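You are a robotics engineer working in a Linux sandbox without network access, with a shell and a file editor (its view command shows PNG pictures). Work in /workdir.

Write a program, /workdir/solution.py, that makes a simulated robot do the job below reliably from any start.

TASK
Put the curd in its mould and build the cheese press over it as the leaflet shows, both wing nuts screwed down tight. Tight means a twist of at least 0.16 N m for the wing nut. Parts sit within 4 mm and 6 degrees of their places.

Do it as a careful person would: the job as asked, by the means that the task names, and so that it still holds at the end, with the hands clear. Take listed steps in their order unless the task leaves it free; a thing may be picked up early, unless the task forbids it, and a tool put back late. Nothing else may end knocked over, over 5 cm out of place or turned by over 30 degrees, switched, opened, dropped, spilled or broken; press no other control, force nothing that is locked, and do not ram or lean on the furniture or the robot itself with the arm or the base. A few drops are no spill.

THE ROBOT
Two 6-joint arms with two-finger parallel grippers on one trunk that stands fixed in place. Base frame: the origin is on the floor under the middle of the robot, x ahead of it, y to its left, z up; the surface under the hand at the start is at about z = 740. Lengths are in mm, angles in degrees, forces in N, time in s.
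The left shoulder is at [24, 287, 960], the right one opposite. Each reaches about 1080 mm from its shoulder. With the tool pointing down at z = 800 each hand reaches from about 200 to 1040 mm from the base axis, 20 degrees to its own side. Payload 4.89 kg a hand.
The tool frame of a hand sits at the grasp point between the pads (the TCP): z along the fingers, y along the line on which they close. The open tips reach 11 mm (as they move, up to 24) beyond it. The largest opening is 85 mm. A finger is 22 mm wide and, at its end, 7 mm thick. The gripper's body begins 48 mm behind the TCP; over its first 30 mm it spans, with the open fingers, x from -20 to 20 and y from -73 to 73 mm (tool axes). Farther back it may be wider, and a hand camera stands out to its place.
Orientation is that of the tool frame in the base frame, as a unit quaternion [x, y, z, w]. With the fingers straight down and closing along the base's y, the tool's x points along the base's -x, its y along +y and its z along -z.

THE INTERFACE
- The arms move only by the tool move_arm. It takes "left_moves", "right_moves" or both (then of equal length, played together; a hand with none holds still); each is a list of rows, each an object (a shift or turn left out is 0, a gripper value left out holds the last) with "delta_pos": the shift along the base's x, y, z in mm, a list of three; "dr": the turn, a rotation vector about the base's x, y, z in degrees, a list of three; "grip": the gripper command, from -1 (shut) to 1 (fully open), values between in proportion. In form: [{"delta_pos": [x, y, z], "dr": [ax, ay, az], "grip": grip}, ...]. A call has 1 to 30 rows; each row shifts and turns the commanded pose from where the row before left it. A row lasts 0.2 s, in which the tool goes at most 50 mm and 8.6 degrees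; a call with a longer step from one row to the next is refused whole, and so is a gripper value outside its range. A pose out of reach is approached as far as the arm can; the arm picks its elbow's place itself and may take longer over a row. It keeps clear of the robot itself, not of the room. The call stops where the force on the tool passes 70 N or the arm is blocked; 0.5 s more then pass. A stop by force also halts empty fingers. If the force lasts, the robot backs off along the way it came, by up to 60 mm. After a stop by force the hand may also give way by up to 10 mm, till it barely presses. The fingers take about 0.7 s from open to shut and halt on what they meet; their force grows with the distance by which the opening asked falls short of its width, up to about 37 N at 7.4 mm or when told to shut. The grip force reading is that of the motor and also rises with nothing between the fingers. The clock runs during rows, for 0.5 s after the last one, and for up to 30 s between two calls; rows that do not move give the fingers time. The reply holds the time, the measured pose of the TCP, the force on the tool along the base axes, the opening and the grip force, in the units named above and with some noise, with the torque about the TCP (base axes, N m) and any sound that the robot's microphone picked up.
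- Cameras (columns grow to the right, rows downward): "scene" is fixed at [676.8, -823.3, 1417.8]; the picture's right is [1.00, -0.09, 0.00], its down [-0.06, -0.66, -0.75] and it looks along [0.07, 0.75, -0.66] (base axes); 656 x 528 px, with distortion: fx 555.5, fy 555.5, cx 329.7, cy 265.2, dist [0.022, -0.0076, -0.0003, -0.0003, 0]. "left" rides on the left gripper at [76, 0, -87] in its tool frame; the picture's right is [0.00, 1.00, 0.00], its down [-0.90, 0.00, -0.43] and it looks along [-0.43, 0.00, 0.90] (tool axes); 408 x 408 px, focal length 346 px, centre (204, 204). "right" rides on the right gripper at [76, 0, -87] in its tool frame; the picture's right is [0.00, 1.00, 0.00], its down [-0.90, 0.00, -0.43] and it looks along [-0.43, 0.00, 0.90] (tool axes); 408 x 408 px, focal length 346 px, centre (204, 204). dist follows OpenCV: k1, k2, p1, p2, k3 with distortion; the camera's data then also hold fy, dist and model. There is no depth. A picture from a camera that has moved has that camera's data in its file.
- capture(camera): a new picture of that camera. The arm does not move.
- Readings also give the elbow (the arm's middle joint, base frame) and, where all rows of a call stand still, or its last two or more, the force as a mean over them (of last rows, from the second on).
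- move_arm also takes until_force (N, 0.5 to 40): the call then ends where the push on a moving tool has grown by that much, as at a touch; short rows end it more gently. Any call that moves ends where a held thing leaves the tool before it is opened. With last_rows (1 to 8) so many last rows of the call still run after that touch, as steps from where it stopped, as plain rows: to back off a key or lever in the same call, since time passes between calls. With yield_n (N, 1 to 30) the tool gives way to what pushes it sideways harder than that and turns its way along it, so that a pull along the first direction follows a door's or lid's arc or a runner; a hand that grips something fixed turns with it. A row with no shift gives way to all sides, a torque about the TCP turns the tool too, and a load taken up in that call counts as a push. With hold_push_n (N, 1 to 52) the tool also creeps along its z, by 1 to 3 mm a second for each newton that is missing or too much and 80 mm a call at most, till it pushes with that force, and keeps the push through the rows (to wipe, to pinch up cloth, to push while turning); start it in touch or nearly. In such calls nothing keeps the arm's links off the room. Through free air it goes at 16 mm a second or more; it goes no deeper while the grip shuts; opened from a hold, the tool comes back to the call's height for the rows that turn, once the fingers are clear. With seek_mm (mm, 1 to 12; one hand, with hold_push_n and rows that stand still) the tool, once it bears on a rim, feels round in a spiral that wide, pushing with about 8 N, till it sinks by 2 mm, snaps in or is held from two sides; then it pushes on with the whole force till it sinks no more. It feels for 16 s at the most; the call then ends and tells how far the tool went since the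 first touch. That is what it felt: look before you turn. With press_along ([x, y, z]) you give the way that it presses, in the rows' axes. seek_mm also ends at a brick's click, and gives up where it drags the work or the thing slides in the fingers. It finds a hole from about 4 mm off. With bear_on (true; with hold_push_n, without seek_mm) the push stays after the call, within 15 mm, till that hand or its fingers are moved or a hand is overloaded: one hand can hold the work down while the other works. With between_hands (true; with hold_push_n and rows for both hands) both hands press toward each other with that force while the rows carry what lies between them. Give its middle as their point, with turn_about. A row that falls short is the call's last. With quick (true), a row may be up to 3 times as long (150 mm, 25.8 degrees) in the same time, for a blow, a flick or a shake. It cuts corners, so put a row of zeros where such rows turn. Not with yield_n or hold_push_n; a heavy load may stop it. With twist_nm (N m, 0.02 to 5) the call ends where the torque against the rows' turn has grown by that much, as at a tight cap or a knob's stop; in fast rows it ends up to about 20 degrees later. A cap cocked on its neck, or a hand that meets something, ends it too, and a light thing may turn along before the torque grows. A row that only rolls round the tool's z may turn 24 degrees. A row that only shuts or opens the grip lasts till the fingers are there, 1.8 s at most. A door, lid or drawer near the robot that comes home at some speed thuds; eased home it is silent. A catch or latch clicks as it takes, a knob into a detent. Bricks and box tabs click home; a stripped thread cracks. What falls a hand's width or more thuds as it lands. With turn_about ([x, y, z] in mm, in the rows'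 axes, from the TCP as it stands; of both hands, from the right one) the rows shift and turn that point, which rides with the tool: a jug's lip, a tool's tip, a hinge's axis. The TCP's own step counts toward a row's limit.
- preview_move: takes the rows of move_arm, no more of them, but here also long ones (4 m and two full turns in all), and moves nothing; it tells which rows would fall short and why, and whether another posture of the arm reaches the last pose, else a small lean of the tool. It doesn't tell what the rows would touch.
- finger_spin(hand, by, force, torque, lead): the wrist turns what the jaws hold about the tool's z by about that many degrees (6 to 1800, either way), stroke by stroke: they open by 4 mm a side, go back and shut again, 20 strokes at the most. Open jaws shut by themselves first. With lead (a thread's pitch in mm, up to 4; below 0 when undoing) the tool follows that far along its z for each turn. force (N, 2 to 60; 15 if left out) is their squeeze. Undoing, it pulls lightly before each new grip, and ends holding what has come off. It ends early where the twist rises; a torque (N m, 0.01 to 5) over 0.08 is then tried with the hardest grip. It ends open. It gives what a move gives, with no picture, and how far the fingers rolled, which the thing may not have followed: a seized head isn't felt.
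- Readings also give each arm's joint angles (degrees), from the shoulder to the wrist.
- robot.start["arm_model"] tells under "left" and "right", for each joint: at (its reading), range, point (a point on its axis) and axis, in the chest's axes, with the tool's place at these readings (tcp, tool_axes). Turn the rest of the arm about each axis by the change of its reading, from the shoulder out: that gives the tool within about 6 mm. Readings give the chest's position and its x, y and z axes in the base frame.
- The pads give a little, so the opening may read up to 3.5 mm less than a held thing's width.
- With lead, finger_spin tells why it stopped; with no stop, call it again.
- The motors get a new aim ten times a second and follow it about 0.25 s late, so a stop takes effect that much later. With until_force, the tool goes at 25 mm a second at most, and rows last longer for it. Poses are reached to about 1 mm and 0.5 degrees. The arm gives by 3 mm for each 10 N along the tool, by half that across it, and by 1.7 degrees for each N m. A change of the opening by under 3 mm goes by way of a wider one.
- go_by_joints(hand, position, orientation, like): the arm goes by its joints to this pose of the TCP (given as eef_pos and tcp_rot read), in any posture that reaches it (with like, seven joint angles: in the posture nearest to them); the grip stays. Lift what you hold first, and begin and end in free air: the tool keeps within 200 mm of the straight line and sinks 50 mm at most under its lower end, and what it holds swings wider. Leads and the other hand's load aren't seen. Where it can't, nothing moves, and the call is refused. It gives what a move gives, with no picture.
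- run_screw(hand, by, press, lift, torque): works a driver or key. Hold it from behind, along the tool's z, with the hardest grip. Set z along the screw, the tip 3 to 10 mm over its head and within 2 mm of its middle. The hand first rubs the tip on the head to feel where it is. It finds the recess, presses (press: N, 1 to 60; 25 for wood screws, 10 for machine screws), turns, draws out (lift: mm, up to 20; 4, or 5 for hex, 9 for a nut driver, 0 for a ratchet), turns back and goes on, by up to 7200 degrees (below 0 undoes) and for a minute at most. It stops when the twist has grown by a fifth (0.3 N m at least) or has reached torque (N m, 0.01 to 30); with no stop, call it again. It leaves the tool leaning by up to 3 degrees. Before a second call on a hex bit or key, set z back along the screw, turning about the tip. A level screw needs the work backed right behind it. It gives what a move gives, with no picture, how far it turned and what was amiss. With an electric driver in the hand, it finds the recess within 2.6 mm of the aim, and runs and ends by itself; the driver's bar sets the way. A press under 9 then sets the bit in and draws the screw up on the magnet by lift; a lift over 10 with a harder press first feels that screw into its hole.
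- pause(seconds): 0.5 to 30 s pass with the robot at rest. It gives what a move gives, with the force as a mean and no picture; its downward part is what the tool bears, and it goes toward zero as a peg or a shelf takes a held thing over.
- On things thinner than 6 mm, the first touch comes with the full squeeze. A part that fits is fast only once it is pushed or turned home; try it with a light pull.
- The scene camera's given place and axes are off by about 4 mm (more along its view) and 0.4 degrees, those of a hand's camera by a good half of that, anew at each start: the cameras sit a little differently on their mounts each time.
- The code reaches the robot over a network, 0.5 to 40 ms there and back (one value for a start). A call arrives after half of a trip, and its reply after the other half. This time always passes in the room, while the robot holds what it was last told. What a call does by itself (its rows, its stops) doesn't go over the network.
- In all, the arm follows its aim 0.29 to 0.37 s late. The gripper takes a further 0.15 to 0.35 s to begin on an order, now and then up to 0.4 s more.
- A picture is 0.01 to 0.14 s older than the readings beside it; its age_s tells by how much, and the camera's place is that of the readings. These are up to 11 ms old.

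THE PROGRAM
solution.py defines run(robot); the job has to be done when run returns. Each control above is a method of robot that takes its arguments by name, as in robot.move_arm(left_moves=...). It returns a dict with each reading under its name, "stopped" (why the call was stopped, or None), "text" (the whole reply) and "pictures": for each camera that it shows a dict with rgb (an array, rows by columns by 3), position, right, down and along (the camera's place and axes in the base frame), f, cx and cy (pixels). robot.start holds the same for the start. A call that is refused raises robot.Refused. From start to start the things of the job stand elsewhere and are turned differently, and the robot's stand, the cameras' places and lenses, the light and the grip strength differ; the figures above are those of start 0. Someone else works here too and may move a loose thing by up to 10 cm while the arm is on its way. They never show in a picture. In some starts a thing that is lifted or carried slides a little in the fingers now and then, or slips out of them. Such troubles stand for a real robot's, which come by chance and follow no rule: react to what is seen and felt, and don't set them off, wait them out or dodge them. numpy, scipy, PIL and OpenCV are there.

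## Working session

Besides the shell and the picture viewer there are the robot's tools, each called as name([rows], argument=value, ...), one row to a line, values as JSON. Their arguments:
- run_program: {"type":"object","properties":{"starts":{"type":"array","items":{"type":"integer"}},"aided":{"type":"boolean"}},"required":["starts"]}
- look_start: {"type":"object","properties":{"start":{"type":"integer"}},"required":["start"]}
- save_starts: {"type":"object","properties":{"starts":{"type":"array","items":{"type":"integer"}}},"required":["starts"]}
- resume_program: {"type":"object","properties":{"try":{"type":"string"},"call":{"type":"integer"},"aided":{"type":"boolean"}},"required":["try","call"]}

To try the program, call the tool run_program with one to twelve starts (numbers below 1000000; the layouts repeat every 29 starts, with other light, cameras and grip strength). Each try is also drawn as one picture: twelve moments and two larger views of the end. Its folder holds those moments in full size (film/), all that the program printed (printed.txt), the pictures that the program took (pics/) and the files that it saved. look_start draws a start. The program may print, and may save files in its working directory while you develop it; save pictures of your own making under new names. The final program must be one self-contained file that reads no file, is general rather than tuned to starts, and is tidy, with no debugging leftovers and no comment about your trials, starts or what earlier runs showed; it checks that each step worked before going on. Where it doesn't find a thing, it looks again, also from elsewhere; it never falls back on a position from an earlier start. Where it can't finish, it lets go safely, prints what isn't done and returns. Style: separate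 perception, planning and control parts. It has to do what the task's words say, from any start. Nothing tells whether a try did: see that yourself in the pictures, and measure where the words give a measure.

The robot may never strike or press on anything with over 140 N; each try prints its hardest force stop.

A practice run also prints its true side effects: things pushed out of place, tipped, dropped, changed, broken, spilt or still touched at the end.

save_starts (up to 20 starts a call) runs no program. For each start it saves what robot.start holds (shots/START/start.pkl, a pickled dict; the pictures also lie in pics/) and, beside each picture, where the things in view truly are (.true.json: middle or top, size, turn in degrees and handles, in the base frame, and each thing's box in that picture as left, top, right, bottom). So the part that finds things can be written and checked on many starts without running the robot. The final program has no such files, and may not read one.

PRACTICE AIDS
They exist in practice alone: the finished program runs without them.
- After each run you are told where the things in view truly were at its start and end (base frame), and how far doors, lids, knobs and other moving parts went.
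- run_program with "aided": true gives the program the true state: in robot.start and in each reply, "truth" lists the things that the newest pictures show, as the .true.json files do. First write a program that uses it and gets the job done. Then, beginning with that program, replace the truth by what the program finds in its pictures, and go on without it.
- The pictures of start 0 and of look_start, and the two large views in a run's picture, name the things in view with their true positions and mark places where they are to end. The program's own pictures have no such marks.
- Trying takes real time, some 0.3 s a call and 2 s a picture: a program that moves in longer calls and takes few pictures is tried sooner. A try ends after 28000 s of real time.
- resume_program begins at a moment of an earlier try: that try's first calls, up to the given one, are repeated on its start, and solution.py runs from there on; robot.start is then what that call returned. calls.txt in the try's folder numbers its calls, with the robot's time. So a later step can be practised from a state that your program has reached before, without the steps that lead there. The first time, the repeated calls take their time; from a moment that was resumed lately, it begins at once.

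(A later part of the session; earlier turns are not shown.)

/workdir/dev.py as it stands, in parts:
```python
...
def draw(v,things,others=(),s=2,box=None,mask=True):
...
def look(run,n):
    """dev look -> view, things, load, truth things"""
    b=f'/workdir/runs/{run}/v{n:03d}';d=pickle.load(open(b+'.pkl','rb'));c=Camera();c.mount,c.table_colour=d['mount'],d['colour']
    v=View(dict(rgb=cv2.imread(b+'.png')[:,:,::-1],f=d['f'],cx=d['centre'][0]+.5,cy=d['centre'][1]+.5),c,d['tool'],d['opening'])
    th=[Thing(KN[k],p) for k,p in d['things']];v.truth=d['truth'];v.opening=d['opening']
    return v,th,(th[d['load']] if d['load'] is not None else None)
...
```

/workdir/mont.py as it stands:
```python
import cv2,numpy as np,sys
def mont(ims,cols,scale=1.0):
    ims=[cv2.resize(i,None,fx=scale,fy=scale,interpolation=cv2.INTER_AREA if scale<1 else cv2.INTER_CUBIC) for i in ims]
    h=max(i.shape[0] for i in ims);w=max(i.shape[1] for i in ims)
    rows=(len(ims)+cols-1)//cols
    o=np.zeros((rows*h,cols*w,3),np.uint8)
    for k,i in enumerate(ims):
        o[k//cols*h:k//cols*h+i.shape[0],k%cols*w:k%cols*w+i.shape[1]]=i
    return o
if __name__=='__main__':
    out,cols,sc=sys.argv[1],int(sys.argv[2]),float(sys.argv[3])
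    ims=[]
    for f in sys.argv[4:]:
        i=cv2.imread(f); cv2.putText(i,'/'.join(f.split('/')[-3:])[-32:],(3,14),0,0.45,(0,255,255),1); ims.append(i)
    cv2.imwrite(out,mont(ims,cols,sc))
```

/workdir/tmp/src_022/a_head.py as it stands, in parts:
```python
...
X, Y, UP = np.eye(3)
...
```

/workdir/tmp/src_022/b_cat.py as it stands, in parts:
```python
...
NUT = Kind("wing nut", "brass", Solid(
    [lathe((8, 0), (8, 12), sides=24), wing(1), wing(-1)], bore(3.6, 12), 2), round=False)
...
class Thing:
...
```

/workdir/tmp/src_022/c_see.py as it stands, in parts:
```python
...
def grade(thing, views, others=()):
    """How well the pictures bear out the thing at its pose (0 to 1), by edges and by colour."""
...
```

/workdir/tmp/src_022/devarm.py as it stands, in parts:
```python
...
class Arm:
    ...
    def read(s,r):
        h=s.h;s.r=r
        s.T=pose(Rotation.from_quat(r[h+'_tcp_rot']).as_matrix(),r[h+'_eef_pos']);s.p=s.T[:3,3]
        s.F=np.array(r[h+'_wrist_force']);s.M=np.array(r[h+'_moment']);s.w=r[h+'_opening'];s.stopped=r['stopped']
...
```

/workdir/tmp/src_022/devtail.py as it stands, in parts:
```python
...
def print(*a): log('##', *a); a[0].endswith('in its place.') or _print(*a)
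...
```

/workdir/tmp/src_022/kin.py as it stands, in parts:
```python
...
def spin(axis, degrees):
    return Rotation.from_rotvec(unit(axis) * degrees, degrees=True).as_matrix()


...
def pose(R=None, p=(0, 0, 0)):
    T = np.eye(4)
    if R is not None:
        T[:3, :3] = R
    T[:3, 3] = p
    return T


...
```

run_program(starts=[91,100,105,106,200,201,202,203,204,205,206,207], aided=true)

```text
start 91: the program ran to its end; ended at 1372 s after 729 calls; force stops 0; side effects: none; picture: runs/024_start91/film.png
truly, at the start (base frame, mm): press base middle [728.0, 45.0, 850.0], turned -86.0 degrees; whey pan middle [796.0, 425.0, 751.0], turned -164.0 degrees; cheese mould middle [632.0, 232.0, 777.0], turned -126.0 degrees; wrapped curd middle [889.0, 81.0, 767.0], turned 53.0 degrees; follower disc middle [604.0, 508.0, 756.0], turned 142.0 degrees; blue pusher middle [691.0, 384.0, 758.0], turned -95.0 degrees; press bar middle [775.0, -212.0, 748.0], turned -115.0 degrees; press spring middle [842.0, -29.0, 754.0], turned 107.0 degrees; thick washer middle [569.0, -199.0, 760.0], turned -101.0 degrees; press bar middle [804.0, -387.0, 748.0], turned 161.0 degrees; press spring middle [617.0, 122.0, 754.0], turned 145.0 degrees; thick washer middle [620.0, -209.0, 760.0], turned -101.0 degrees; wing nut middle [900.0, -304.0, 751.0], turned -154.0 degrees; wing nut middle [744.0, -265.0, 767.0], turned -47.0 degrees; curd saucer middle [820.0, 260.0, 748.0], turned -90.0 degrees; peg board middle [594.0, -204.0, 752.0], turned -101.0 degrees
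truly, at the end (base frame, mm): press base middle [728.0, 45.0, 850.0], turned -86.0 degrees; whey pan middle [727.0, 46.0, 785.0], turned 119.0 degrees; cheese mould middle [727.0, 45.0, 815.0], turned -139.0 degrees; follower disc middle [727.0, 46.0, 852.0], turned 106.0 degrees; blue pusher middle [727.0, 45.0, 866.0], turned -131.0 degrees; press bar middle [727.0, 46.0, 936.0], turned -86.0 degrees; press spring middle [721.0, 123.0, 914.0], turned 33.0 degrees; press bar middle [728.0, 45.0, 892.0], turned -86.0 degrees; press spring middle [733.0, -32.0, 914.0], turned 142.0 degrees; thick washer middle [722.0, 123.0, 946.0], turned -15.0 degrees; wing nut middle [722.0, 123.0, 961.0], turned -15.0 degrees; wing nut middle [733.0, -33.0, 961.0], turned 123.0 degrees
A wing nut holds against 0.28 N m.
A wing nut holds against 0.25 N m.
A wing nut holds against 0.30 N m.
The press is built and tight.

start 100: the program ran to its end; ended at 1992 s after 1064 calls; force stops 0; side effects: none; picture: runs/024_start100/film.png
truly, at the start (base frame, mm): press base middle [814.0, 90.0, 850.0], turned 97.0 degrees; whey pan middle [665.0, 174.0, 751.0], turned -174.0 degrees; cheese mould middle [706.0, 298.0, 777.0], turned 102.0 degrees; wrapped curd middle [812.0, 257.0, 767.0], turned -110.0 degrees; follower disc middle [685.0, 403.0, 756.0], turned 34.0 degrees; blue pusher middle [720.0, 517.0, 758.0], turned 15.0 degrees; press bar middle [884.0, -177.0, 748.0], turned -86.0 degrees; press spring middle [1015.0, 97.0, 754.0], turned -71.0 degrees; thick washer middle [747.0, -206.0, 760.0], turned -97.0 degrees; press bar middle [958.0, -223.0, 748.0], turned 93.0 degrees; press spring middle [870.0, -116.0, 770.0], turned -160.0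 degrees; thick washer middle [799.0, -213.0, 760.0], turned -97.0 degrees; wing nut middle [953.0, -73.0, 751.0], turned -163.0 degrees; wing nut middle [669.0, -285.0, 751.0], turned -14.0 degrees; peg board middle [773.0, -209.0, 752.0], turned -97.0 degrees; curd saucer middle [920.0, 310.0, 748.0], turned -90.0 degrees
truly, at the end (base frame, mm): press base middle [814.0, 100.0, 850.0], turned 97.0 degrees; whey pan middle [814.0, 101.0, 785.0], turned 122.0 degrees; cheese mould middle [814.0, 101.0, 815.0], turned 78.0 degrees; follower disc middle [813.0, 101.0, 852.0], turned 10.0 degrees; blue pusher middle [813.0, 100.0, 866.0], turned 136.0 degrees; press bar middle [814.0, 100.0, 936.0], turned -84.0 degrees; press spring middle [804.0, 178.0, 914.0], turned -161.0 degrees; thick washer middle [823.0, 23.0, 946.0], turned -67.0 degrees; press bar middle [814.0, 101.0, 892.0], turned 97.0 degrees; press spring middle [822.0, 23.0, 914.0], turned -144.0 degrees; thick washer middle [805.0, 177.0, 946.0], turned -86.0 degrees; wing nut middle [805.0, 178.0, 961.0], turned -36.0 degrees; wing nut middle [823.0, 23.0, 961.0], turned 117.0 degrees
The pusher has shifted in the fingers.
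The pusher has slipped from the fingers.
The spring is no longer where it was.
A wing nut holds against 0.27 N m.
A wing nut holds against 0.26 N m.
A wing nut holds against 0.25 N m.
The press is built and tight.

start 105: the program ran to its end; ended at 1534 s after 835 calls; force stops 0; side effects: none; picture: runs/024_start105/film.png
truly, at the start (base frame, mm): press base middle [810.0, 14.0, 850.0], turned -99.0 degrees; whey pan middle [717.0, 260.0, 751.0], turned -164.0 degrees; cheese mould middle [893.0, 388.0, 777.0], turned 160.0 degrees; wrapped curd middle [655.0, -90.0, 767.0], turned 174.0 degrees; follower disc middle [960.0, 84.0, 756.0], turned -73.0 degrees; blue pusher middle [706.0, 467.0, 758.0], turned 105.0 degrees; press bar middle [833.0, -256.0, 748.0], turned -88.0 degrees; press spring middle [770.0, -353.0, 754.0], turned -20.0 degrees; thick washer middle [691.0, -273.0, 760.0], turned -97.0 degrees; press bar middle [1030.0, -264.0, 748.0], turned -152.0 degrees; press spring middle [997.0, 8.0, 754.0], turned 38.0 degrees; thick washer middle [742.0, -279.0, 760.0], turned -97.0 degrees; wing nut middle [683.0, -143.0, 747.0], turned -172.0 degrees; wing nut middle [615.0, -318.0, 751.0], turned -103.0 degrees; peg board middle [717.0, -276.0, 752.0], turned -97.0 degrees
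truly, at the end (base frame, mm): press base middle [810.0, 13.0, 850.0], turned -99.0 degrees; whey pan middle [809.0, 13.0, 785.0], turned -132.0 degrees; cheese mould middle [810.0, 14.0, 815.0], turned 124.0 degrees; follower disc middle [809.0, 13.0, 852.0], turned -34.0 degrees; blue pusher middle [810.0, 13.0, 866.0], turned 50.0 degrees; press bar middle [809.0, 14.0, 892.0], turned -99.0 degrees; thick washer middle [822.0, 91.0, 946.0], turned -124.0 degrees; press bar middle [810.0, 15.0, 936.0], turned -99.0 degrees; thick washer middle [797.0, -63.0, 946.0], turned -124.0 degrees; wing nut middle [822.0, 90.0, 961.0], turned -42.0 degrees; wing nut middle [797.0, -64.0, 961.0], turned -34.0 degrees
The wing nut has shifted in the fingers.
A wing nut holds against 0.43 N m.
A wing nut holds against 0.28 N m.
A wing nut holds against 0.29 N m.
The press is built and tight.

start 106: the program ran to its end; ended at 1585 s after 858 calls; force stops 0; side effects: none; picture: runs/024_start106/film.png
truly, at the start (base frame, mm): press base middle [647.0, 31.0, 850.0], turned 13.0 degrees; whey pan middle [796.0, 472.0, 751.0], turned 93.0 degrees; cheese mould middle [619.0, 266.0, 777.0], turned 4.0 degrees; wrapped curd middle [762.0, 191.0, 767.0], turned -147.0 degrees; follower disc middle [674.0, 511.0, 756.0], turned 16.0 degrees; blue pusher middle [537.0, 329.0, 758.0], turned -3.0 degrees; press bar middle [518.0, -201.0, 748.0], turned -102.0 degrees; press spring middle [794.0, -92.0, 754.0], turned 144.0 degrees; thick washer middle [612.0, -180.0, 760.0], turned -89.0 degrees; press bar middle [821.0, -214.0, 748.0], turned 166.0 degrees; press spring middle [712.0, -109.0, 748.0], turned 93.0 degrees; thick washer middle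 [664.0, -178.0, 760.0], turned -89.0 degrees; wing nut middle [723.0, -160.0, 748.0], turned -175.0 degrees; wing nut middle [563.0, -217.0, 747.0], turned 20.0 degrees; curd saucer middle [770.0, 310.0, 748.0], turned -90.0 degrees; peg board middle [638.0, -179.0, 752.0], turned -89.0 degrees
truly, at the end (base frame, mm): press base middle [647.0, 31.0, 850.0], turned 13.0 degrees; whey pan middle [648.0, 31.0, 785.0], turned 36.0 degrees; cheese mould middle [646.0, 30.0, 815.0], turned -24.0 degrees; follower disc middle [646.0, 31.0, 852.0], turned -28.0 degrees; blue pusher middle [647.0, 31.0, 866.0], turned -40.0 degrees; press bar middle [647.0, 31.0, 892.0], turned 13.0 degrees; press bar middle [646.0, 31.0, 936.0], turned -168.0 degrees; thick washer middle [722.0, 47.0, 946.0], turned -113.0 degrees; wing nut middle [723.0, 48.0, 961.0], turned 140.0 degrees
The wing nut did not sit right in the fingers.
A wing nut holds against 0.26 N m.
A wing nut holds against 0.25 N m.
A wing nut holds against 0.30 N m.
The press is built and tight.

start 200: the program ran to its end; ended at 2326 s after 1343 calls; force stops 0; side effects: none; picture: runs/024_start200/film.png
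truly, at the start (base frame, mm): press base middle [690.0, 88.0, 850.0], turned 8.0 degrees; whey pan middle [592.0, 288.0, 751.0], turned 178.0 degrees; cheese mould middle [688.0, 443.0, 777.0], turned -72.0 degrees; wrapped curd middle [874.0, 230.0, 767.0], turned -3.0 degrees; follower disc middle [646.0, 566.0, 756.0], turned 20.0 degrees; blue pusher middle [512.0, 118.0, 758.0], turned -128.0 degrees; press bar middle [833.0, -240.0, 748.0], turned -76.0 degrees; press spring middle [518.0, -142.0, 754.0], turned -152.0 degrees; thick washer middle [614.0, -204.0, 760.0], turned -87.0 degrees; press bar middle [864.0, 46.0, 748.0], turned -87.0 degrees; press spring middle [836.0, -132.0, 748.0], turned 124.0 degrees; thick washer middle [665.0, -201.0, 760.0], turned -87.0 degrees; wing nut middle [783.0, -59.0, 751.0], turned -84.0 degrees; wing nut middle [541.0, -268.0, 751.0], turned 60.0 degrees; peg board middle [639.0, -202.0, 752.0], turned -87.0 degrees; curd saucer middle [770.0, 260.0, 748.0], turned -90.0 degrees
truly, at the end (base frame, mm): press base middle [689.0, 88.0, 850.0], turned 8.0 degrees; whey pan middle [690.0, 88.0, 785.0], turned 159.0 degrees; cheese mould middle [688.0, 88.0, 815.0], turned -86.0 degrees; follower disc middle [688.0, 87.0, 852.0], turned -32.0 degrees; blue pusher middle [687.0, 88.0, 866.0], turned -127.0 degrees; press bar middle [689.0, 88.0, 892.0], turned 8.0 degrees; thick washer middle [611.0, 77.0, 946.0], turned -77.0 degrees; press bar middle [689.0, 88.0, 936.0], turned -172.0 degrees; thick washer middle [766.0, 98.0, 946.0], turned -24.0 degrees; wing nut middle [767.0, 98.0, 961.0], turned 134.0 degrees; wing nut middle [612.0, 77.0, 961.0], turned -179.0 degrees
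The curd has slipped from the fingers.
The curd has slipped from the fingers.
The curd would not go into its place.
The curd would not go into its place.
The curd would not go into its place.
The curd would not go into its place.
The spring would not go into its place.
The washer has slipped from the fingers.
The washer has slipped from the fingers.
A wing nut holds against 0.28 N m.
A wing nut holds against 0.26 N m.
A wing nut holds against 0.29 N m.
The press is built and tight.

start 201: the program ran to its end; ended at 1281 s after 708 calls; force stops 0; side effects: none; picture: runs/024_start201/film.png
truly, at the start (base frame, mm): press base middle [782.0, -126.0, 850.0], turned -1.0 degrees; whey pan middle [974.0, -50.0, 751.0], turned -69.0 degrees; cheese mould middle [715.0, 69.0, 777.0], turned 54.0 degrees; wrapped curd middle [691.0, 234.0, 767.0], turned -179.0 degrees; follower disc middle [835.0, 12.0, 756.0], turned 76.0 degrees; blue pusher middle [732.0, 347.0, 758.0], turned 61.0 degrees; press bar middle [844.0, -516.0, 748.0], turned 13.0 degrees; press spring middle [869.0, -327.0, 754.0], turned 77.0 degrees; thick washer middle [738.0, -308.0, 760.0], turned -93.0 degrees; press bar middle [995.0, -365.0, 748.0], turned 117.0 degrees; press spring middle [896.0, -376.0, 754.0], turned -7.0 degrees; thick washer middle [790.0, -310.0, 760.0], turned -93.0 degrees; wing nut middle [676.0, -442.0, 751.0], turned 67.0 degrees; wing nut middle [1012.0, -204.0, 751.0], turned 8.0 degrees; peg board middle [764.0, -309.0, 752.0], turned -93.0 degrees
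truly, at the end (base frame, mm): press base middle [783.0, -128.0, 850.0], turned -1.0 degrees; whey pan middle [783.0, -128.0, 785.0], turned -116.0 degrees; cheese mould middle [783.0, -128.0, 815.0], turned 54.0 degrees; follower disc middle [782.0, -128.0, 852.0], turned 90.0 degrees; blue pusher middle [783.0, -128.0, 866.0], turned 59.0 degrees; press bar middle [783.0, -128.0, 892.0], turned -1.0 degrees; press spring middle [705.0, -127.0, 914.0], turned 86.0 degrees; thick washer middle [705.0, -127.0, 946.0], turned -75.0 degrees; press bar middle [782.0, -128.0, 936.0], turned 179.0 degrees; press spring middle [860.0, -129.0, 914.0], turned 13.0 degrees; thick washer middle [861.0, -129.0, 946.0], turned -8.0 degrees; wing nut middle [705.0, -127.0, 961.0], turned 150.0 degrees; wing nut middle [861.0, -129.0, 961.0], turned 169.0 degrees
A wing nut holds against 0.26 N m.
A wing nut holds against 0.26 N m.
A wing nut holds against 0.30 N m.
The press is built and tight.

start 202: the program ran to its end; ended at 2016 s after 1015 calls; force stops 0; side effects: none; picture: runs/024_start202/film.png
truly, at the start (base frame, mm): press base middle [805.0, 62.0, 850.0], turned -90.0 degrees; whey pan middle [661.0, 105.0, 751.0], turned 174.0 degrees; cheese mould middle [641.0, 299.0, 777.0], turned -155.0 degrees; wrapped curd middle [937.0, 66.0, 767.0], turned 107.0 degrees; follower disc middle [743.0, 242.0, 756.0], turned -10.0 degrees; blue pusher middle [666.0, 449.0, 758.0], turned 139.0 degrees; press bar middle [806.0, -223.0, 748.0], turned -90.0 degrees; press spring middle [866.0, -292.0, 754.0], turned 15.0 degrees; thick washer middle [683.0, -210.0, 760.0], turned -91.0 degrees; press bar middle [1007.0, -225.0, 748.0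], turned 174.0 degrees; press spring middle [660.0, -36.0, 754.0], turned -98.0 degrees; thick washer middle [735.0, -211.0, 760.0], turned -91.0 degrees; wing nut middle [643.0, -335.0, 751.0], turned -172.0 degrees; wing nut middle [628.0, -113.0, 751.0], turned -101.0 degrees; peg board middle [709.0, -210.0, 752.0], turned -91.0 degrees
truly, at the end (base frame, mm): press base middle [805.0, 62.0, 850.0], turned -90.0 degrees; whey pan middle [805.0, 63.0, 785.0], turned 176.0 degrees; cheese mould middle [806.0, 62.0, 815.0], turned 167.0 degrees; follower disc middle [805.0, 63.0, 852.0], turned -21.0 degrees; blue pusher middle [806.0, 63.0, 866.0], turned 99.0 degrees; press bar middle [805.0, 64.0, 936.0], turned 89.0 degrees; press spring middle [805.0, 140.0, 914.0], turned 57.0 degrees; thick washer middle [782.0, -31.0, 776.0], turned -37.0 degrees; press bar middle [806.0, 63.0, 892.0], turned 90.0 degrees; thick washer middle [804.0, -16.0, 946.0], turned -85.0 degrees; wing nut middle [643.0, -335.0, 751.0], turned -172.0 degrees; wing nut middle [628.0, -113.0, 751.0], turned -101.0 degrees
The washer has slipped from the fingers.
The washer did not sit right in the fingers.
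The washer did not sit right in the fingers.
The washer did not sit right in the fingers.
The washer did not sit right in the fingers.
The washer has slipped from the fingers.
The washer did not sit right in the fingers.
The washer did not sit right in the fingers.
The washer lies where no hand can take it.
The job has to stop: a step has failed too often.
Not done: fitting a washer, fitting a wing nut, fitting a wing nut, tightening a wing nut, tightening a wing nut.

start 203: the program ran to its end; ended at 1320 s after 708 calls; force stops 0; side effects: none; picture: runs/024_start203/film.png
truly, at the start (base frame, mm): press base middle [734.0, -45.0, 850.0], turned -90.0 degrees; whey pan middle [733.0, 191.0, 751.0], turned -78.0 degrees; cheese mould middle [639.0, 335.0, 777.0], turned 143.0 degrees; wrapped curd middle [621.0, 91.0, 767.0], turned 179.0 degrees; follower disc middle [888.0, 278.0, 756.0], turned 134.0 degrees; blue pusher middle [838.0, 365.0, 758.0], turned -139.0 degrees; press bar middle [865.0, -317.0, 748.0], turned -104.0 degrees; press spring middle [895.0, -57.0, 754.0], turned -61.0 degrees; thick washer middle [657.0, -363.0, 760.0], turned -67.0 degrees; press bar middle [915.0, -162.0, 748.0], turned -174.0 degrees; press spring middle [632.0, -182.0, 754.0], turned 28.0 degrees; thick washer middle [705.0, -342.0, 760.0], turned -67.0 degrees; wing nut middle [595.0, -344.0, 751.0], turned 7.0 degrees; wing nut middle [770.0, -456.0, 747.0], turned 16.0 degrees; peg board middle [681.0, -353.0, 752.0], turned -67.0 degrees; curd saucer middle [870.0, 160.0, 748.0], turned -90.0 degrees
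truly, at the end (base frame, mm): press base middle [734.0, -45.0, 850.0], turned -90.0 degrees; whey pan middle [735.0, -44.0, 785.0], turned -134.0 degrees; cheese mould middle [734.0, -45.0, 815.0], turned 114.0 degrees; wrapped curd middle [735.0, -45.0, 809.0], turned 169.0 degrees; follower disc middle [734.0, -45.0, 852.0], turned 97.0 degrees; blue pusher middle [734.0, -45.0, 866.0], turned -179.0 degrees; press bar middle [734.0, -45.0, 936.0], turned -90.0 degrees; thick washer middle [734.0, -123.0, 946.0], turned -65.0 degrees; press bar middle [734.0, -44.0, 892.0], turned -90.0 degrees; press spring middle [734.0, -122.0, 914.0], turned 32.0 degrees; thick washer middle [734.0, 33.0, 946.0], turned -55.0 degrees; wing nut middle [734.0, -123.0, 961.0], turned 165.0 degrees; wing nut middle [734.0, 33.0, 961.0], turned 141.0 degrees; peg board middle [681.0, -353.0, 752.0], turned -67.0 degrees
A wing nut holds against 0.27 N m.
A wing nut holds against 0.29 N m.
A wing nut holds against 0.28 N m.
The press is built and tight.

start 204: the program ran to its end; ended at 636 s after 282 calls; force stops 0; side effects: none; picture: runs/024_start204/film.png
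truly, at the start (base frame, mm): press base middle [725.0, 108.0, 850.0], turned 85.0 degrees; whey pan middle [655.0, 286.0, 751.0], turned -89.0 degrees; cheese mould middle [676.0, 398.0, 777.0], turned -73.0 degrees; wrapped curd middle [965.0, 359.0, 767.0], turned 46.0 degrees; follower disc middle [797.0, 434.0, 756.0], turned -152.0 degrees; blue pusher middle [783.0, 557.0, 758.0], turned 42.0 degrees; press bar middle [976.0, -212.0, 748.0], turned 100.0 degrees; press spring middle [910.0, -239.0, 754.0], turned 174.0 degrees; thick washer middle [649.0, -152.0, 760.0], turned -73.0 degrees; press bar middle [687.0, -321.0, 748.0], turned -17.0 degrees; press spring middle [897.0, 21.0, 754.0], turned -137.0 degrees; thick washer middle [698.0, -136.0, 760.0], turned -73.0 degrees; wing nut middle [874.0, -159.0, 751.0], turned -147.0 degrees; wing nut middle [654.0, -191.0, 761.0], turned -150.0 degrees; peg board middle [673.0, -144.0, 752.0], turned -73.0 degrees; curd saucer middle [870.0, 310.0, 748.0], turned -90.0 degrees
truly, at the end (base frame, mm): press base middle [725.0, 108.0, 850.0], turned 85.0 degrees; whey pan middle [655.0, 286.0, 751.0], turned -89.0 degrees; cheese mould middle [676.0, 398.0, 777.0], turned -73.0 degrees; wrapped curd middle [965.0, 359.0, 767.0], turned 46.0 degrees; follower disc middle [797.0, 434.0, 756.0], turned -152.0 degrees; blue pusher middle [783.0, 557.0, 758.0], turned 42.0 degrees; press bar middle [976.0, -212.0, 748.0], turned 100.0 degrees; press spring middle [910.0, -239.0, 754.0], turned 174.0 degrees; thick washer middle [649.0, -152.0, 760.0], turned -73.0 degrees; press bar middle [687.0, -321.0, 748.0], turned -17.0 degrees; press spring middle [897.0, 21.0, 754.0], turned -137.0 degrees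; thick washer middle [698.0, -136.0, 760.0], turned -73.0 degrees; wing nut middle [874.0, -159.0, 751.0], turned -147.0 degrees; wing nut middle [654.0, -191.0, 761.0], turned -150.0 degrees
The job has to stop: a wing nut is nowhere to be seen.
Not done: fitting a pan, fitting a mould, fitting a curd, fitting a follower, fitting a pusher, fitting a bar, fitting a spring, fitting a spring, fitting a bar, fitting a washer, fitting a washer, fitting a wing nut, fitting a wing nut, tightening a wing nut, tightening a wing nut.

start 205: the program ran to its end; ended at 1386 s after 748 calls; force stops 0; side effects: none; picture: runs/024_start205/film.png
truly, at the start (base frame, mm): press base middle [706.0, 71.0, 850.0], turned 142.0 degrees; whey pan middle [708.0, 294.0, 751.0], turned 74.0 degrees; cheese mould middle [936.0, 181.0, 777.0], turned -88.0 degrees; wrapped curd middle [623.0, 487.0, 767.0], turned -31.0 degrees; follower disc middle [857.0, 445.0, 756.0], turned -121.0 degrees; blue pusher middle [885.0, 548.0, 758.0], turned -156.0 degrees; press bar middle [794.0, -176.0, 748.0], turned -91.0 degrees; press spring middle [919.0, -141.0, 754.0], turned 0.0 degrees; thick washer middle [657.0, -161.0, 760.0], turned -108.0 degrees; press bar middle [905.0, -46.0, 748.0], turned 81.0 degrees; press spring middle [872.0, -220.0, 754.0], turned 135.0 degrees; thick washer middle [706.0, -177.0, 760.0], turned -108.0 degrees; wing nut middle [819.0, -273.0, 751.0], turned -73.0 degrees; wing nut middle [954.0, -101.0, 751.0], turned -167.0 degrees; peg board middle [681.0, -169.0, 752.0], turned -108.0 degrees; curd saucer middle [870.0, 310.0, 748.0], turned -90.0 degrees
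truly, at the end (base frame, mm): press base middle [706.0, 71.0, 850.0], turned 141.0 degrees; whey pan middle [705.0, 71.0, 785.0], turned 55.0 degrees; cheese mould middle [705.0, 71.0, 815.0], turned -103.0 degrees; wrapped curd middle [705.0, 72.0, 809.0], turned -62.0 degrees; follower disc middle [706.0, 71.0, 852.0], turned -134.0 degrees; blue pusher middle [706.0, 71.0, 866.0], turned 171.0 degrees; press bar middle [705.0, 72.0, 892.0], turned 141.0 degrees; press spring middle [645.0, 120.0, 914.0], turned 43.0 degrees; thick washer middle [644.0, 120.0, 946.0], turned -130.0 degrees; press bar middle [706.0, 72.0, 936.0], turned -39.0 degrees; press spring middle [766.0, 23.0, 914.0], turned 166.0 degrees; thick washer middle [767.0, 22.0, 946.0], turned -102.0 degrees; wing nut middle [767.0, 22.0, 961.0], turned 174.0 degrees; wing nut middle [645.0, 120.0, 961.0], turned 10.0 degrees
The mould would not go into its place.
A wing nut holds against 0.31 N m.
A wing nut holds against 0.27 N m.
A wing nut holds against 0.28 N m.
The press is built and tight.

start 206: the program ran to its end; ended at 1454 s after 746 calls; force stops 0; side effects: none; picture: runs/024_start206/film.png
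truly, at the start (base frame, mm): press base middle [725.0, 48.0, 850.0], turned 0.0 degrees; whey pan middle [672.0, 268.0, 751.0], turned -107.0 degrees; cheese mould middle [744.0, 386.0, 777.0], turned -180.0 degrees; wrapped curd middle [871.0, -72.0, 767.0], turned -155.0 degrees; follower disc middle [894.0, 377.0, 756.0], turned -8.0 degrees; blue pusher middle [887.0, 541.0, 758.0], turned -31.0 degrees; press bar middle [819.0, -337.0, 748.0], turned 101.0 degrees; press spring middle [927.0, -296.0, 770.0], turned 52.0 degrees; thick washer middle [653.0, -267.0, 760.0], turned -61.0 degrees; press bar middle [919.0, -294.0, 748.0], turned -81.0 degrees; press spring middle [624.0, -55.0, 754.0], turned 124.0 degrees; thick washer middle [699.0, -241.0, 760.0], turned -61.0 degrees; wing nut middle [839.0, -264.0, 753.0], turned -175.0 degrees; wing nut middle [999.0, -177.0, 751.0], turned 113.0 degrees; peg board middle [676.0, -254.0, 752.0], turned -61.0 degrees
truly, at the end (base frame, mm): press base middle [725.0, 49.0, 850.0], turned 0.0 degrees; whey pan middle [725.0, 50.0, 785.0], turned -132.0 degrees; cheese mould middle [724.0, 49.0, 815.0], turned 142.0 degrees; follower disc middle [725.0, 48.0, 852.0], turned -49.0 degrees; blue pusher middle [724.0, 48.0, 866.0], turned -82.0 degrees; press bar middle [724.0, 49.0, 892.0], turned -180.0 degrees; thick washer middle [646.0, 49.0, 946.0], turned -54.0 degrees; press bar middle [725.0, 49.0, 936.0], turned 0.0 degrees; wing nut middle [647.0, 48.0, 961.0], turned -44.0 degrees
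A wing nut holds against 0.28 N m.
A wing nut holds against 0.26 N m.
A wing nut holds against 0.29 N m.
The press is built and tight.

start 207: the program ran to its end; ended at 1502 s after 834 calls; force stops 0; side effects: none; picture: runs/024_start207/film.png
truly, at the start (base frame, mm): press base middle [728.0, 45.0, 850.0], turned -86.0 degrees; whey pan middle [796.0, 425.0, 751.0], turned -164.0 degrees; cheese mould middle [632.0, 232.0, 777.0], turned -126.0 degrees; wrapped curd middle [889.0, 81.0, 767.0], turned 53.0 degrees; follower disc middle [604.0, 508.0, 756.0], turned 142.0 degrees; blue pusher middle [691.0, 384.0, 758.0], turned -95.0 degrees; press bar middle [775.0, -212.0, 748.0], turned -115.0 degrees; press spring middle [842.0, -29.0, 754.0], turned 107.0 degrees; thick washer middle [569.0, -199.0, 760.0], turned -101.0 degrees; press bar middle [804.0, -387.0, 748.0], turned 161.0 degrees; press spring middle [617.0, 122.0, 754.0], turned 145.0 degrees; thick washer middle [620.0, -209.0, 760.0], turned -101.0 degrees; wing nut middle [900.0, -304.0, 751.0], turned -154.0 degrees; wing nut middle [744.0, -265.0, 767.0], turned -47.0 degrees; peg board middle [594.0, -204.0, 752.0], turned -101.0 degrees; curd saucer middle [820.0, 260.0, 748.0], turned -90.0 degrees
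truly, at the end (base frame, mm): press base middle [729.0, 45.0, 850.0], turned -86.0 degrees; whey pan middle [729.0, 45.0, 785.0], turned 170.0 degrees; cheese mould middle [729.0, 46.0, 815.0], turned -148.0 degrees; wrapped curd middle [730.0, 45.0, 809.0], turned 37.0 degrees; follower disc middle [729.0, 46.0, 852.0], turned 107.0 degrees; blue pusher middle [729.0, 47.0, 866.0], turned -126.0 degrees; press bar middle [729.0, 45.0, 936.0], turned -86.0 degrees; press spring middle [724.0, 123.0, 914.0], turned 37.0 degrees; thick washer middle [723.0, 123.0, 946.0], turned -99.0 degrees; press bar middle [729.0, 45.0, 892.0], turned -86.0 degrees; press spring middle [735.0, -32.0, 914.0], turned 141.0 degrees; thick washer middle [735.0, -33.0, 946.0], turned -101.0 degrees; wing nut middle [724.0, 123.0, 961.0], turned 4.0 degrees; wing nut middle [735.0, -33.0, 961.0], turned 130.0 degrees
The pan is off its place.
The pan is off its place.
A wing nut holds against 0.25 N m.
A wing nut holds against 0.25 N m.
A wing nut holds against 0.26 N m.
The press is built and tight.
```

```bash
cd /workdir && cat lg.sh f.sh; grep -v "^ *[0-9.]* c[0-9]*    [lr] n" runs/024_start204/log.txt | cut -c1-170 | grep -v look | head -90
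```

```text
#!/bin/bash
# lg.sh DIR FROM TO : log lines in a time range
awk -v a=$2 -v b=$3 '$1+0>=a && $1+0<=b' /workdir/runs/$1/log.txt | sed 's/STOP stopped in row/STOP/; s/: the force on the tool changed.*//; s/  */ /g; s/\[ /[/g' | cut -c1-${4:-200}
#!/bin/bash
sed 's/STOP stopped in row/STOP/; s/: the force on the tool changed.*//; s/: the torque grew.*//; s/  */ /g; s/\[ /[/g; s/{.twist_nm.: \([0-9.]*\)}/TW/; s/{.until_force.: \([0-9.]*\)}/UF\1/; s/ (left hand)\| (right hand)//; s/ a0.0 / /; s/refit\(_held\)\? [0-9.]*s/refit\1/' | cut -c1-${1:-160}
   0.0 c0 > survey
   0.0 c0 > sweep 
  90.6 c46 > search spring
  90.6 c46 > inspect spring
 120.0 c57   recognise 1.6s spring q0.83 [896.6  21.1 753.1] z739.1 tilt2.2 yaw-89.4 | err[-0.4  0.1 -0.9] foot740.0 tilt0 yaw-137.0
 120.0 c57 > search spring
 120.0 c57 > inspect spring
 150.8 c68   recognise 1.3s spring q0.81 [ 910.  -239.1  754. ] z740.0 tilt0.0 yaw20.8 | err[ 0.  -0.1  0. ] foot740.0 tilt0 yaw174.0
 150.8 c68 > search wing nut
 150.8 c68 > inspect wing nut
 177.6 c78   recognise 2.2s wing nut q0.56 [ 653.6 -193.3  751.9] z762.6 tilt166.9 yaw37.0 | err[-0.4 -2.3 -9.1] foot750.0 tilt0 yaw-150.0
 177.6 c78 > inspect wing nut
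 205.6 c88   recognise 2.1s wing nut q0.80 [ 874.  -159.4  751. ] z740.0 tilt0.0 yaw32.7 | err[-0.  -0.4  0. ] foot740.0 tilt0 yaw-147.0
 205.6 c88 > search wing nut
 205.6 c88 > inspect wing nut
 233.9 c98   recognise 2.4s wing nut q0.64 [ 653.6 -190.7  750.6] z761.5 tilt176.7 yaw-129.5 | err[ -0.4   0.3 -10.4] foot750.0 tilt0 yaw-150.0
 233.9 c98 > inspect wing nut
 260.0 c108   recognise 2.3s wing nut q0.58 [726.3 155.7 765.3] z773.0 tilt134.4 yaw-164.9 | err[-147.7  314.7   14.3] foot740.0 tilt0 yaw-147.0
 260.0 c108 > inspect wing nut
 288.5 c118   recognise 2.3s wing nut q0.62 [753.5  75.  764.4] z770.5 tilt123.2 yaw-149.6 | err[-120.5  234.    13.4] foot740.0 tilt0 yaw-147.0
 288.5 c118 > sweep 
 329.9 c143 > inspect wing nut
 351.8 c153   recognise 2.3s wing nut q0.68 [700.5  79.5 763.6] z766.3 tilt103.9 yaw-173.8 | err[ 46.5 270.5   2.6] foot750.0 tilt0 yaw-150.0
 351.8 c153 > inspect wing nut
 373.5 c162   recognise 2.2s wing nut q0.59 [740.7 150.9 764.3] z771.8 tilt132.9 yaw155.3 | err[-133.3  309.9   13.3] foot740.0 tilt0 yaw-147.0
 373.5 c162 > inspect wing nut
 406.5 c173   recognise 2.1s wing nut q0.41 [770.5 108.4 776.4] z766.8 tilt30.0 yaw-84.3 | err[-103.5  267.4   25.4] foot740.0 tilt0 yaw-147.0
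 406.5 c173 > sweep 
 449.8 c198 > inspect wing nut
 475.4 c209   recognise 2.1s wing nut q0.59 [766.7 109.3 762.1] z766.5 tilt113.2 yaw67.1 | err[-107.3  268.3   11.1] foot740.0 tilt0 yaw-147.0
 475.4 c209 > inspect wing nut
 495.5 c218   recognise 2.1s wing nut q0.57 [727.1  63.9 764.2] z770.6 tilt125.5 yaw-174.0 | err[ 73.1 254.9   3.2] foot750.0 tilt0 yaw-150.0
 495.5 c218 > inspect wing nut
 523.6 c228   recognise 2.1s wing nut q0.64 [763.8 138.9 761.1] z764.3 tilt106.6 yaw-89.4 | err[-110.2  297.9   10.1] foot740.0 tilt0 yaw-147.0
 523.6 c228 > sweep 
 567.2 c253 > inspect wing nut
 588.5 c263   recognise 2.0s wing nut q0.57 [693.  107.3 760.4] z758.7 tilt81.2 yaw-163.5 | err[ 39.  298.3  -0.6] foot750.0 tilt0 yaw-150.0
 588.5 c263 > inspect wing nut
 607.5 c272   recognise 2.0s wing nut q0.60 [697.9  77.5 765.1] z770.2 tilt118.0 yaw-20.1 | err[ 43.9 268.5   4.1] foot750.0 tilt0 yaw-150.0
 607.5 c272 > inspect wing nut
 627.7 c281   recognise 1.9s wing nut q0.54 [733.6 157.3 765.7] z774.2 tilt140.6 yaw147.6 | err[-140.4  316.3   14.7] foot740.0 tilt0 yaw-147.0
 627.7 c281 ## The job has to stop: a wing nut is nowhere to be seen.
 627.7 c281 > finish
 635.7 c282 ## Not done: fitting a pan, fitting a mould, fitting a curd, fitting a follower, fitting a pusher, fitting a bar, fitting a spring, fitting a spring, fitting 
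```

```bash
cd /workdir && sed -n 30,80p dev.py; ./lg.sh 024_start204 150 290 | grep -v " [lr] n" | ./f.sh 120 | head -30
```

```text
        cs,_=cv2.findContours(cv2.resize(v.clear,None,fx=s,fy=s).astype(np.uint8),cv2.RETR_LIST,cv2.CHAIN_APPROX_NONE);cv2.drawContours(im,cs,-1,(255,128,0),1)
    for t in things:
        sh,o=visible_edges(t,v,others)
        for (x,y),oo in zip((v.project(place(t.pose,t.kind.solid.points[sh]))+0.5)*s-0.5,o): cv2.circle(im,(int(round(x)),int(round(y))),1 if s>2 else 0,(0,255,255) if oo else (255,0,255),-1)
    if box is not None:
        c=(v.project(box[0])+0.5)*s;im=cv2.getRectSubPix(im,(int(box[1]*s),int(box[1]*s)),(float(round(c[0])),float(round(c[1]))))
    return im
DS=sorted(glob.glob('/workdir/runs/01[12]_start*'))
RESTING=np.array([20,20,.01,.01,.01,10]);
def newview(f,cam,mode='tcp'):
    p,r=pickle.load(open(f,'rb'));n=f.split('/')[-1];h='left' if n[2]=='L' or n[:4]=='call' else 'right'
    T=pose(Rotation.from_quat(r[h+'_tcp_rot']).as_matrix(),r[h+'_eef_pos']);C=pose(Rotation.from_matrix(np.stack([p['right'],p['down'],p['along']],1)).as_matrix(),p['position'])
    if mode=='given':T=C@inverse(MOUNT)
    if mode=='mix':T=pose((C@inverse(MOUNT))[:3,:3],T[:3,3])
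    N=T@MOUNT;p=dict(p,right=N[:3,0],down=N[:3,1],along=N[:3,2],position=N[:3,3])
    v=View(p,cam,T,85);v.name=f;return v

def dataset2(d):
    cl,cr=Camera(),Camera()
    sv=[newview(f'{d}/sv{h}{k}.pkl',c) for h,c in(('L',cl),('R',cr)) for k in range(4)]
    cl.learn_colour(sv[:4]);cr.learn_colour(sv[4:])
    cal=[newview(f'{d}/cal{h}{k}.pkl',c) for h,c in(('l',cl),('r',cr)) for k in range(3)]
    tr=[t for t in json.load(open(d+'/truth.json')) if t['name'] in NM]
    return cl,cr,sv,cal,tr
DS2=sorted(glob.glob('/workdir/runs/015_start*'))
LOOSE=np.array([5,5,5,10,10,10.])
KN={k.name:k for k in list(NM.values())+[PEG]}
def look(run,n):
    """dev look -> view, things, load, truth things"""
    b=f'/workdir/runs/{run}/v{n:03d}';d=pickle.load(open(b+'.pkl','rb'));c=Camera();c.mount,c.table_colour=d['mount'],d['colour']
    v=View(dict(rgb=cv2.imread(b+'.png')[:,:,::-1],f=d['f'],cx=d['centre'][0]+.5,cy=d['centre'][1]+.5),c,d['tool'],d['opening'])
    th=[Thing(KN[k],p) for k,p in d['things']];v.truth=d['truth'];v.opening=d['opening']
    return v,th,(th[d['load']] if d['load'] is not None else None)
def show(run,ns,out='/workdir/tmp/o.png',cols=3,s=1.5,model=True):
    ims=[]
    for n in ns:
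        v,th,ld=look(run,n);im=draw(v,[t for t in th if v.shows(t.middle,t.kind.solid.radius)] if model else [],th,2,mask=False);cv2.putText(im,str(n),(5,30),0,1,(255,255,255),2);ims.append(im)
    cv2.imwrite(out,mont(ims,cols,s/2))
import re
def looks_after(run,pat):
    """numbers of the first look after each log line matching pat"""
    out=[];arm=False
    for l in open(f'/workdir/runs/{run}/log.txt'):
        if re.search(pat,l): arm=True
        m=re.search(r'look v(\d+)',l)
        if m and arm: out.append(int(m.group(1)));arm=False
    return out
def true_thing(v,kind,near):
    u=[u for u in v.truth if NM.get(u['name']) is kind]
    return min(u,key=lambda u:np.linalg.norm(np.array(u['centre'])-near)) if u else None
 150.8 c68 look v020 [902.3 -241.1 818.8] F[-0.6 -0.9 -0.2] M[-0.04, -0.02, -0.01]
 150.8 c68 recognise 1.3s spring q0.81 [910. -239.1 754. ] z740.0 tilt0.0 yaw20.8 | err[0. -0.1 0. ] foot740.0 tilt0 yaw
 150.8 c68 > search wing nut
 150.8 c68 > inspect wing nut
 166.1 c72 look v021 [660.1 -191.4 819.3] F[0.1 0.3 -0.5] M[0.0, 0.0, 0.03]
 171.8 c75 look v022 [658.4 -186.9 821.4] F[-0.1 -0.2 -0.8] M[-0.03, 0.0, 0.01]
 177.6 c78 look v023 [657.5 -192.8 820.5] F[-0.7 0.5 -1. ] M[0.0, -0.01, 0.05]
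 177.6 c78 recognise 2.2s wing nut q0.56 [653.6 -193.3 751.9] z762.6 tilt166.9 yaw37.0 | err[-0.4 -2.3 -9.1] foot750.0 t
 177.6 c78 > inspect wing nut
 194.1 c82 look v024 [874.5 -159.4 820.5] F[-0.3 0.1 -1. ] M[0.03, 0.03, 0.02]
 199.9 c85 look v025 [873.7 -157.7 823.5] F[0.8 -0.2 0.2] M[0.04, -0.04, -0.04]
 205.6 c88 look v026 [869.4 -160.4 817.8] F[0.4 0. -0.4] M[0.0, 0.0, 0.0]
 205.6 c88 recognise 2.1s wing nut q0.80 [874. -159.4 751. ] z740.0 tilt0.0 yaw32.7 | err[-0. -0.4 0. ] foot740.0 tilt0 
 205.6 c88 > search wing nut
 205.6 c88 > inspect wing nut
 222.4 c92 look v027 [661.7 -187.4 820.6] F[0.2 -0.4 -0.1] M[-0.03, -0.01, 0.01]
 228.1 c95 look v028 [656.1 -189.6 822.5] F[-0.2 -0.5 -0.9] M[0.01, 0.01, 0.02]
 233.9 c98 look v029 [660.6 -188.8 821.3] F[0.4 -0.8 0.5] M[-0.04, 0.02, -0.04]
 233.9 c98 recognise 2.4s wing nut q0.64 [653.6 -190.7 750.6] z761.5 tilt176.7 yaw-129.5 | err[-0.4 0.3 -10.4] foot750.0
 233.9 c98 > inspect wing nut
 249.0 c102 look v030 [723.5 190.5 947.6] F[-0.6 -0.9 0.2] M[0.01, -0.03, -0.02]
 255.4 c105 look v031 [680.5 132.3 818.3] F[-0.3 -0.1 0.2] M[-0.01, 0.02, -0.01]
 260.0 c108 look v032 [681.1 115.5 873.8] F[-0.1 -0.7 -0.2] M[0.01, 0.02, 0.03]
 260.0 c108 recognise 2.3s wing nut q0.58 [726.3 155.7 765.3] z773.0 tilt134.4 yaw-164.9 | err[-147.7 314.7 14.3] foot74
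 260.0 c108 > inspect wing nut
 276.6 c112 look v033 [784.3 89. 866. ] F[-0.6 0. -0.3] M[-0.03, 0.05, 0.04]
 282.5 c115 look v034 [685.4 74.6 947.5] F[0.6 0.2 0.4] M[0.01, 0.02, -0.05]
 288.5 c118 look v035 [747.8 -4.2 945.7] F[0.2 0.1 0.1] M[-0.02, -0.02, 0.01]
 288.5 c118 recognise 2.3s wing nut q0.62 [753.5 75. 764.4] z770.5 tilt123.2 yaw-149.6 | err[-120.5 234. 13.4] foot740.0
 288.5 c118 > sweep 
```

```bash
cd /workdir && python3 - <<'E'
exec(open('dev.py').read())
ims=[]
for n in (21,22,23,27,28,29):
    v,th,ld=look('024_start204',n);t=Thing(NUT,pose(spin(UP,-150),(654,-191,750)))
    ims.append(draw(v,[],th,3,(t.middle,140),mask=False))
    if n==29: print(grade(t,[look('024_start204',k)[0] for k in(27,28,29)],th))
cv2.imwrite('tmp/a.png',mont(ims,3,1))
E
```

```text
0.699930976133878
```

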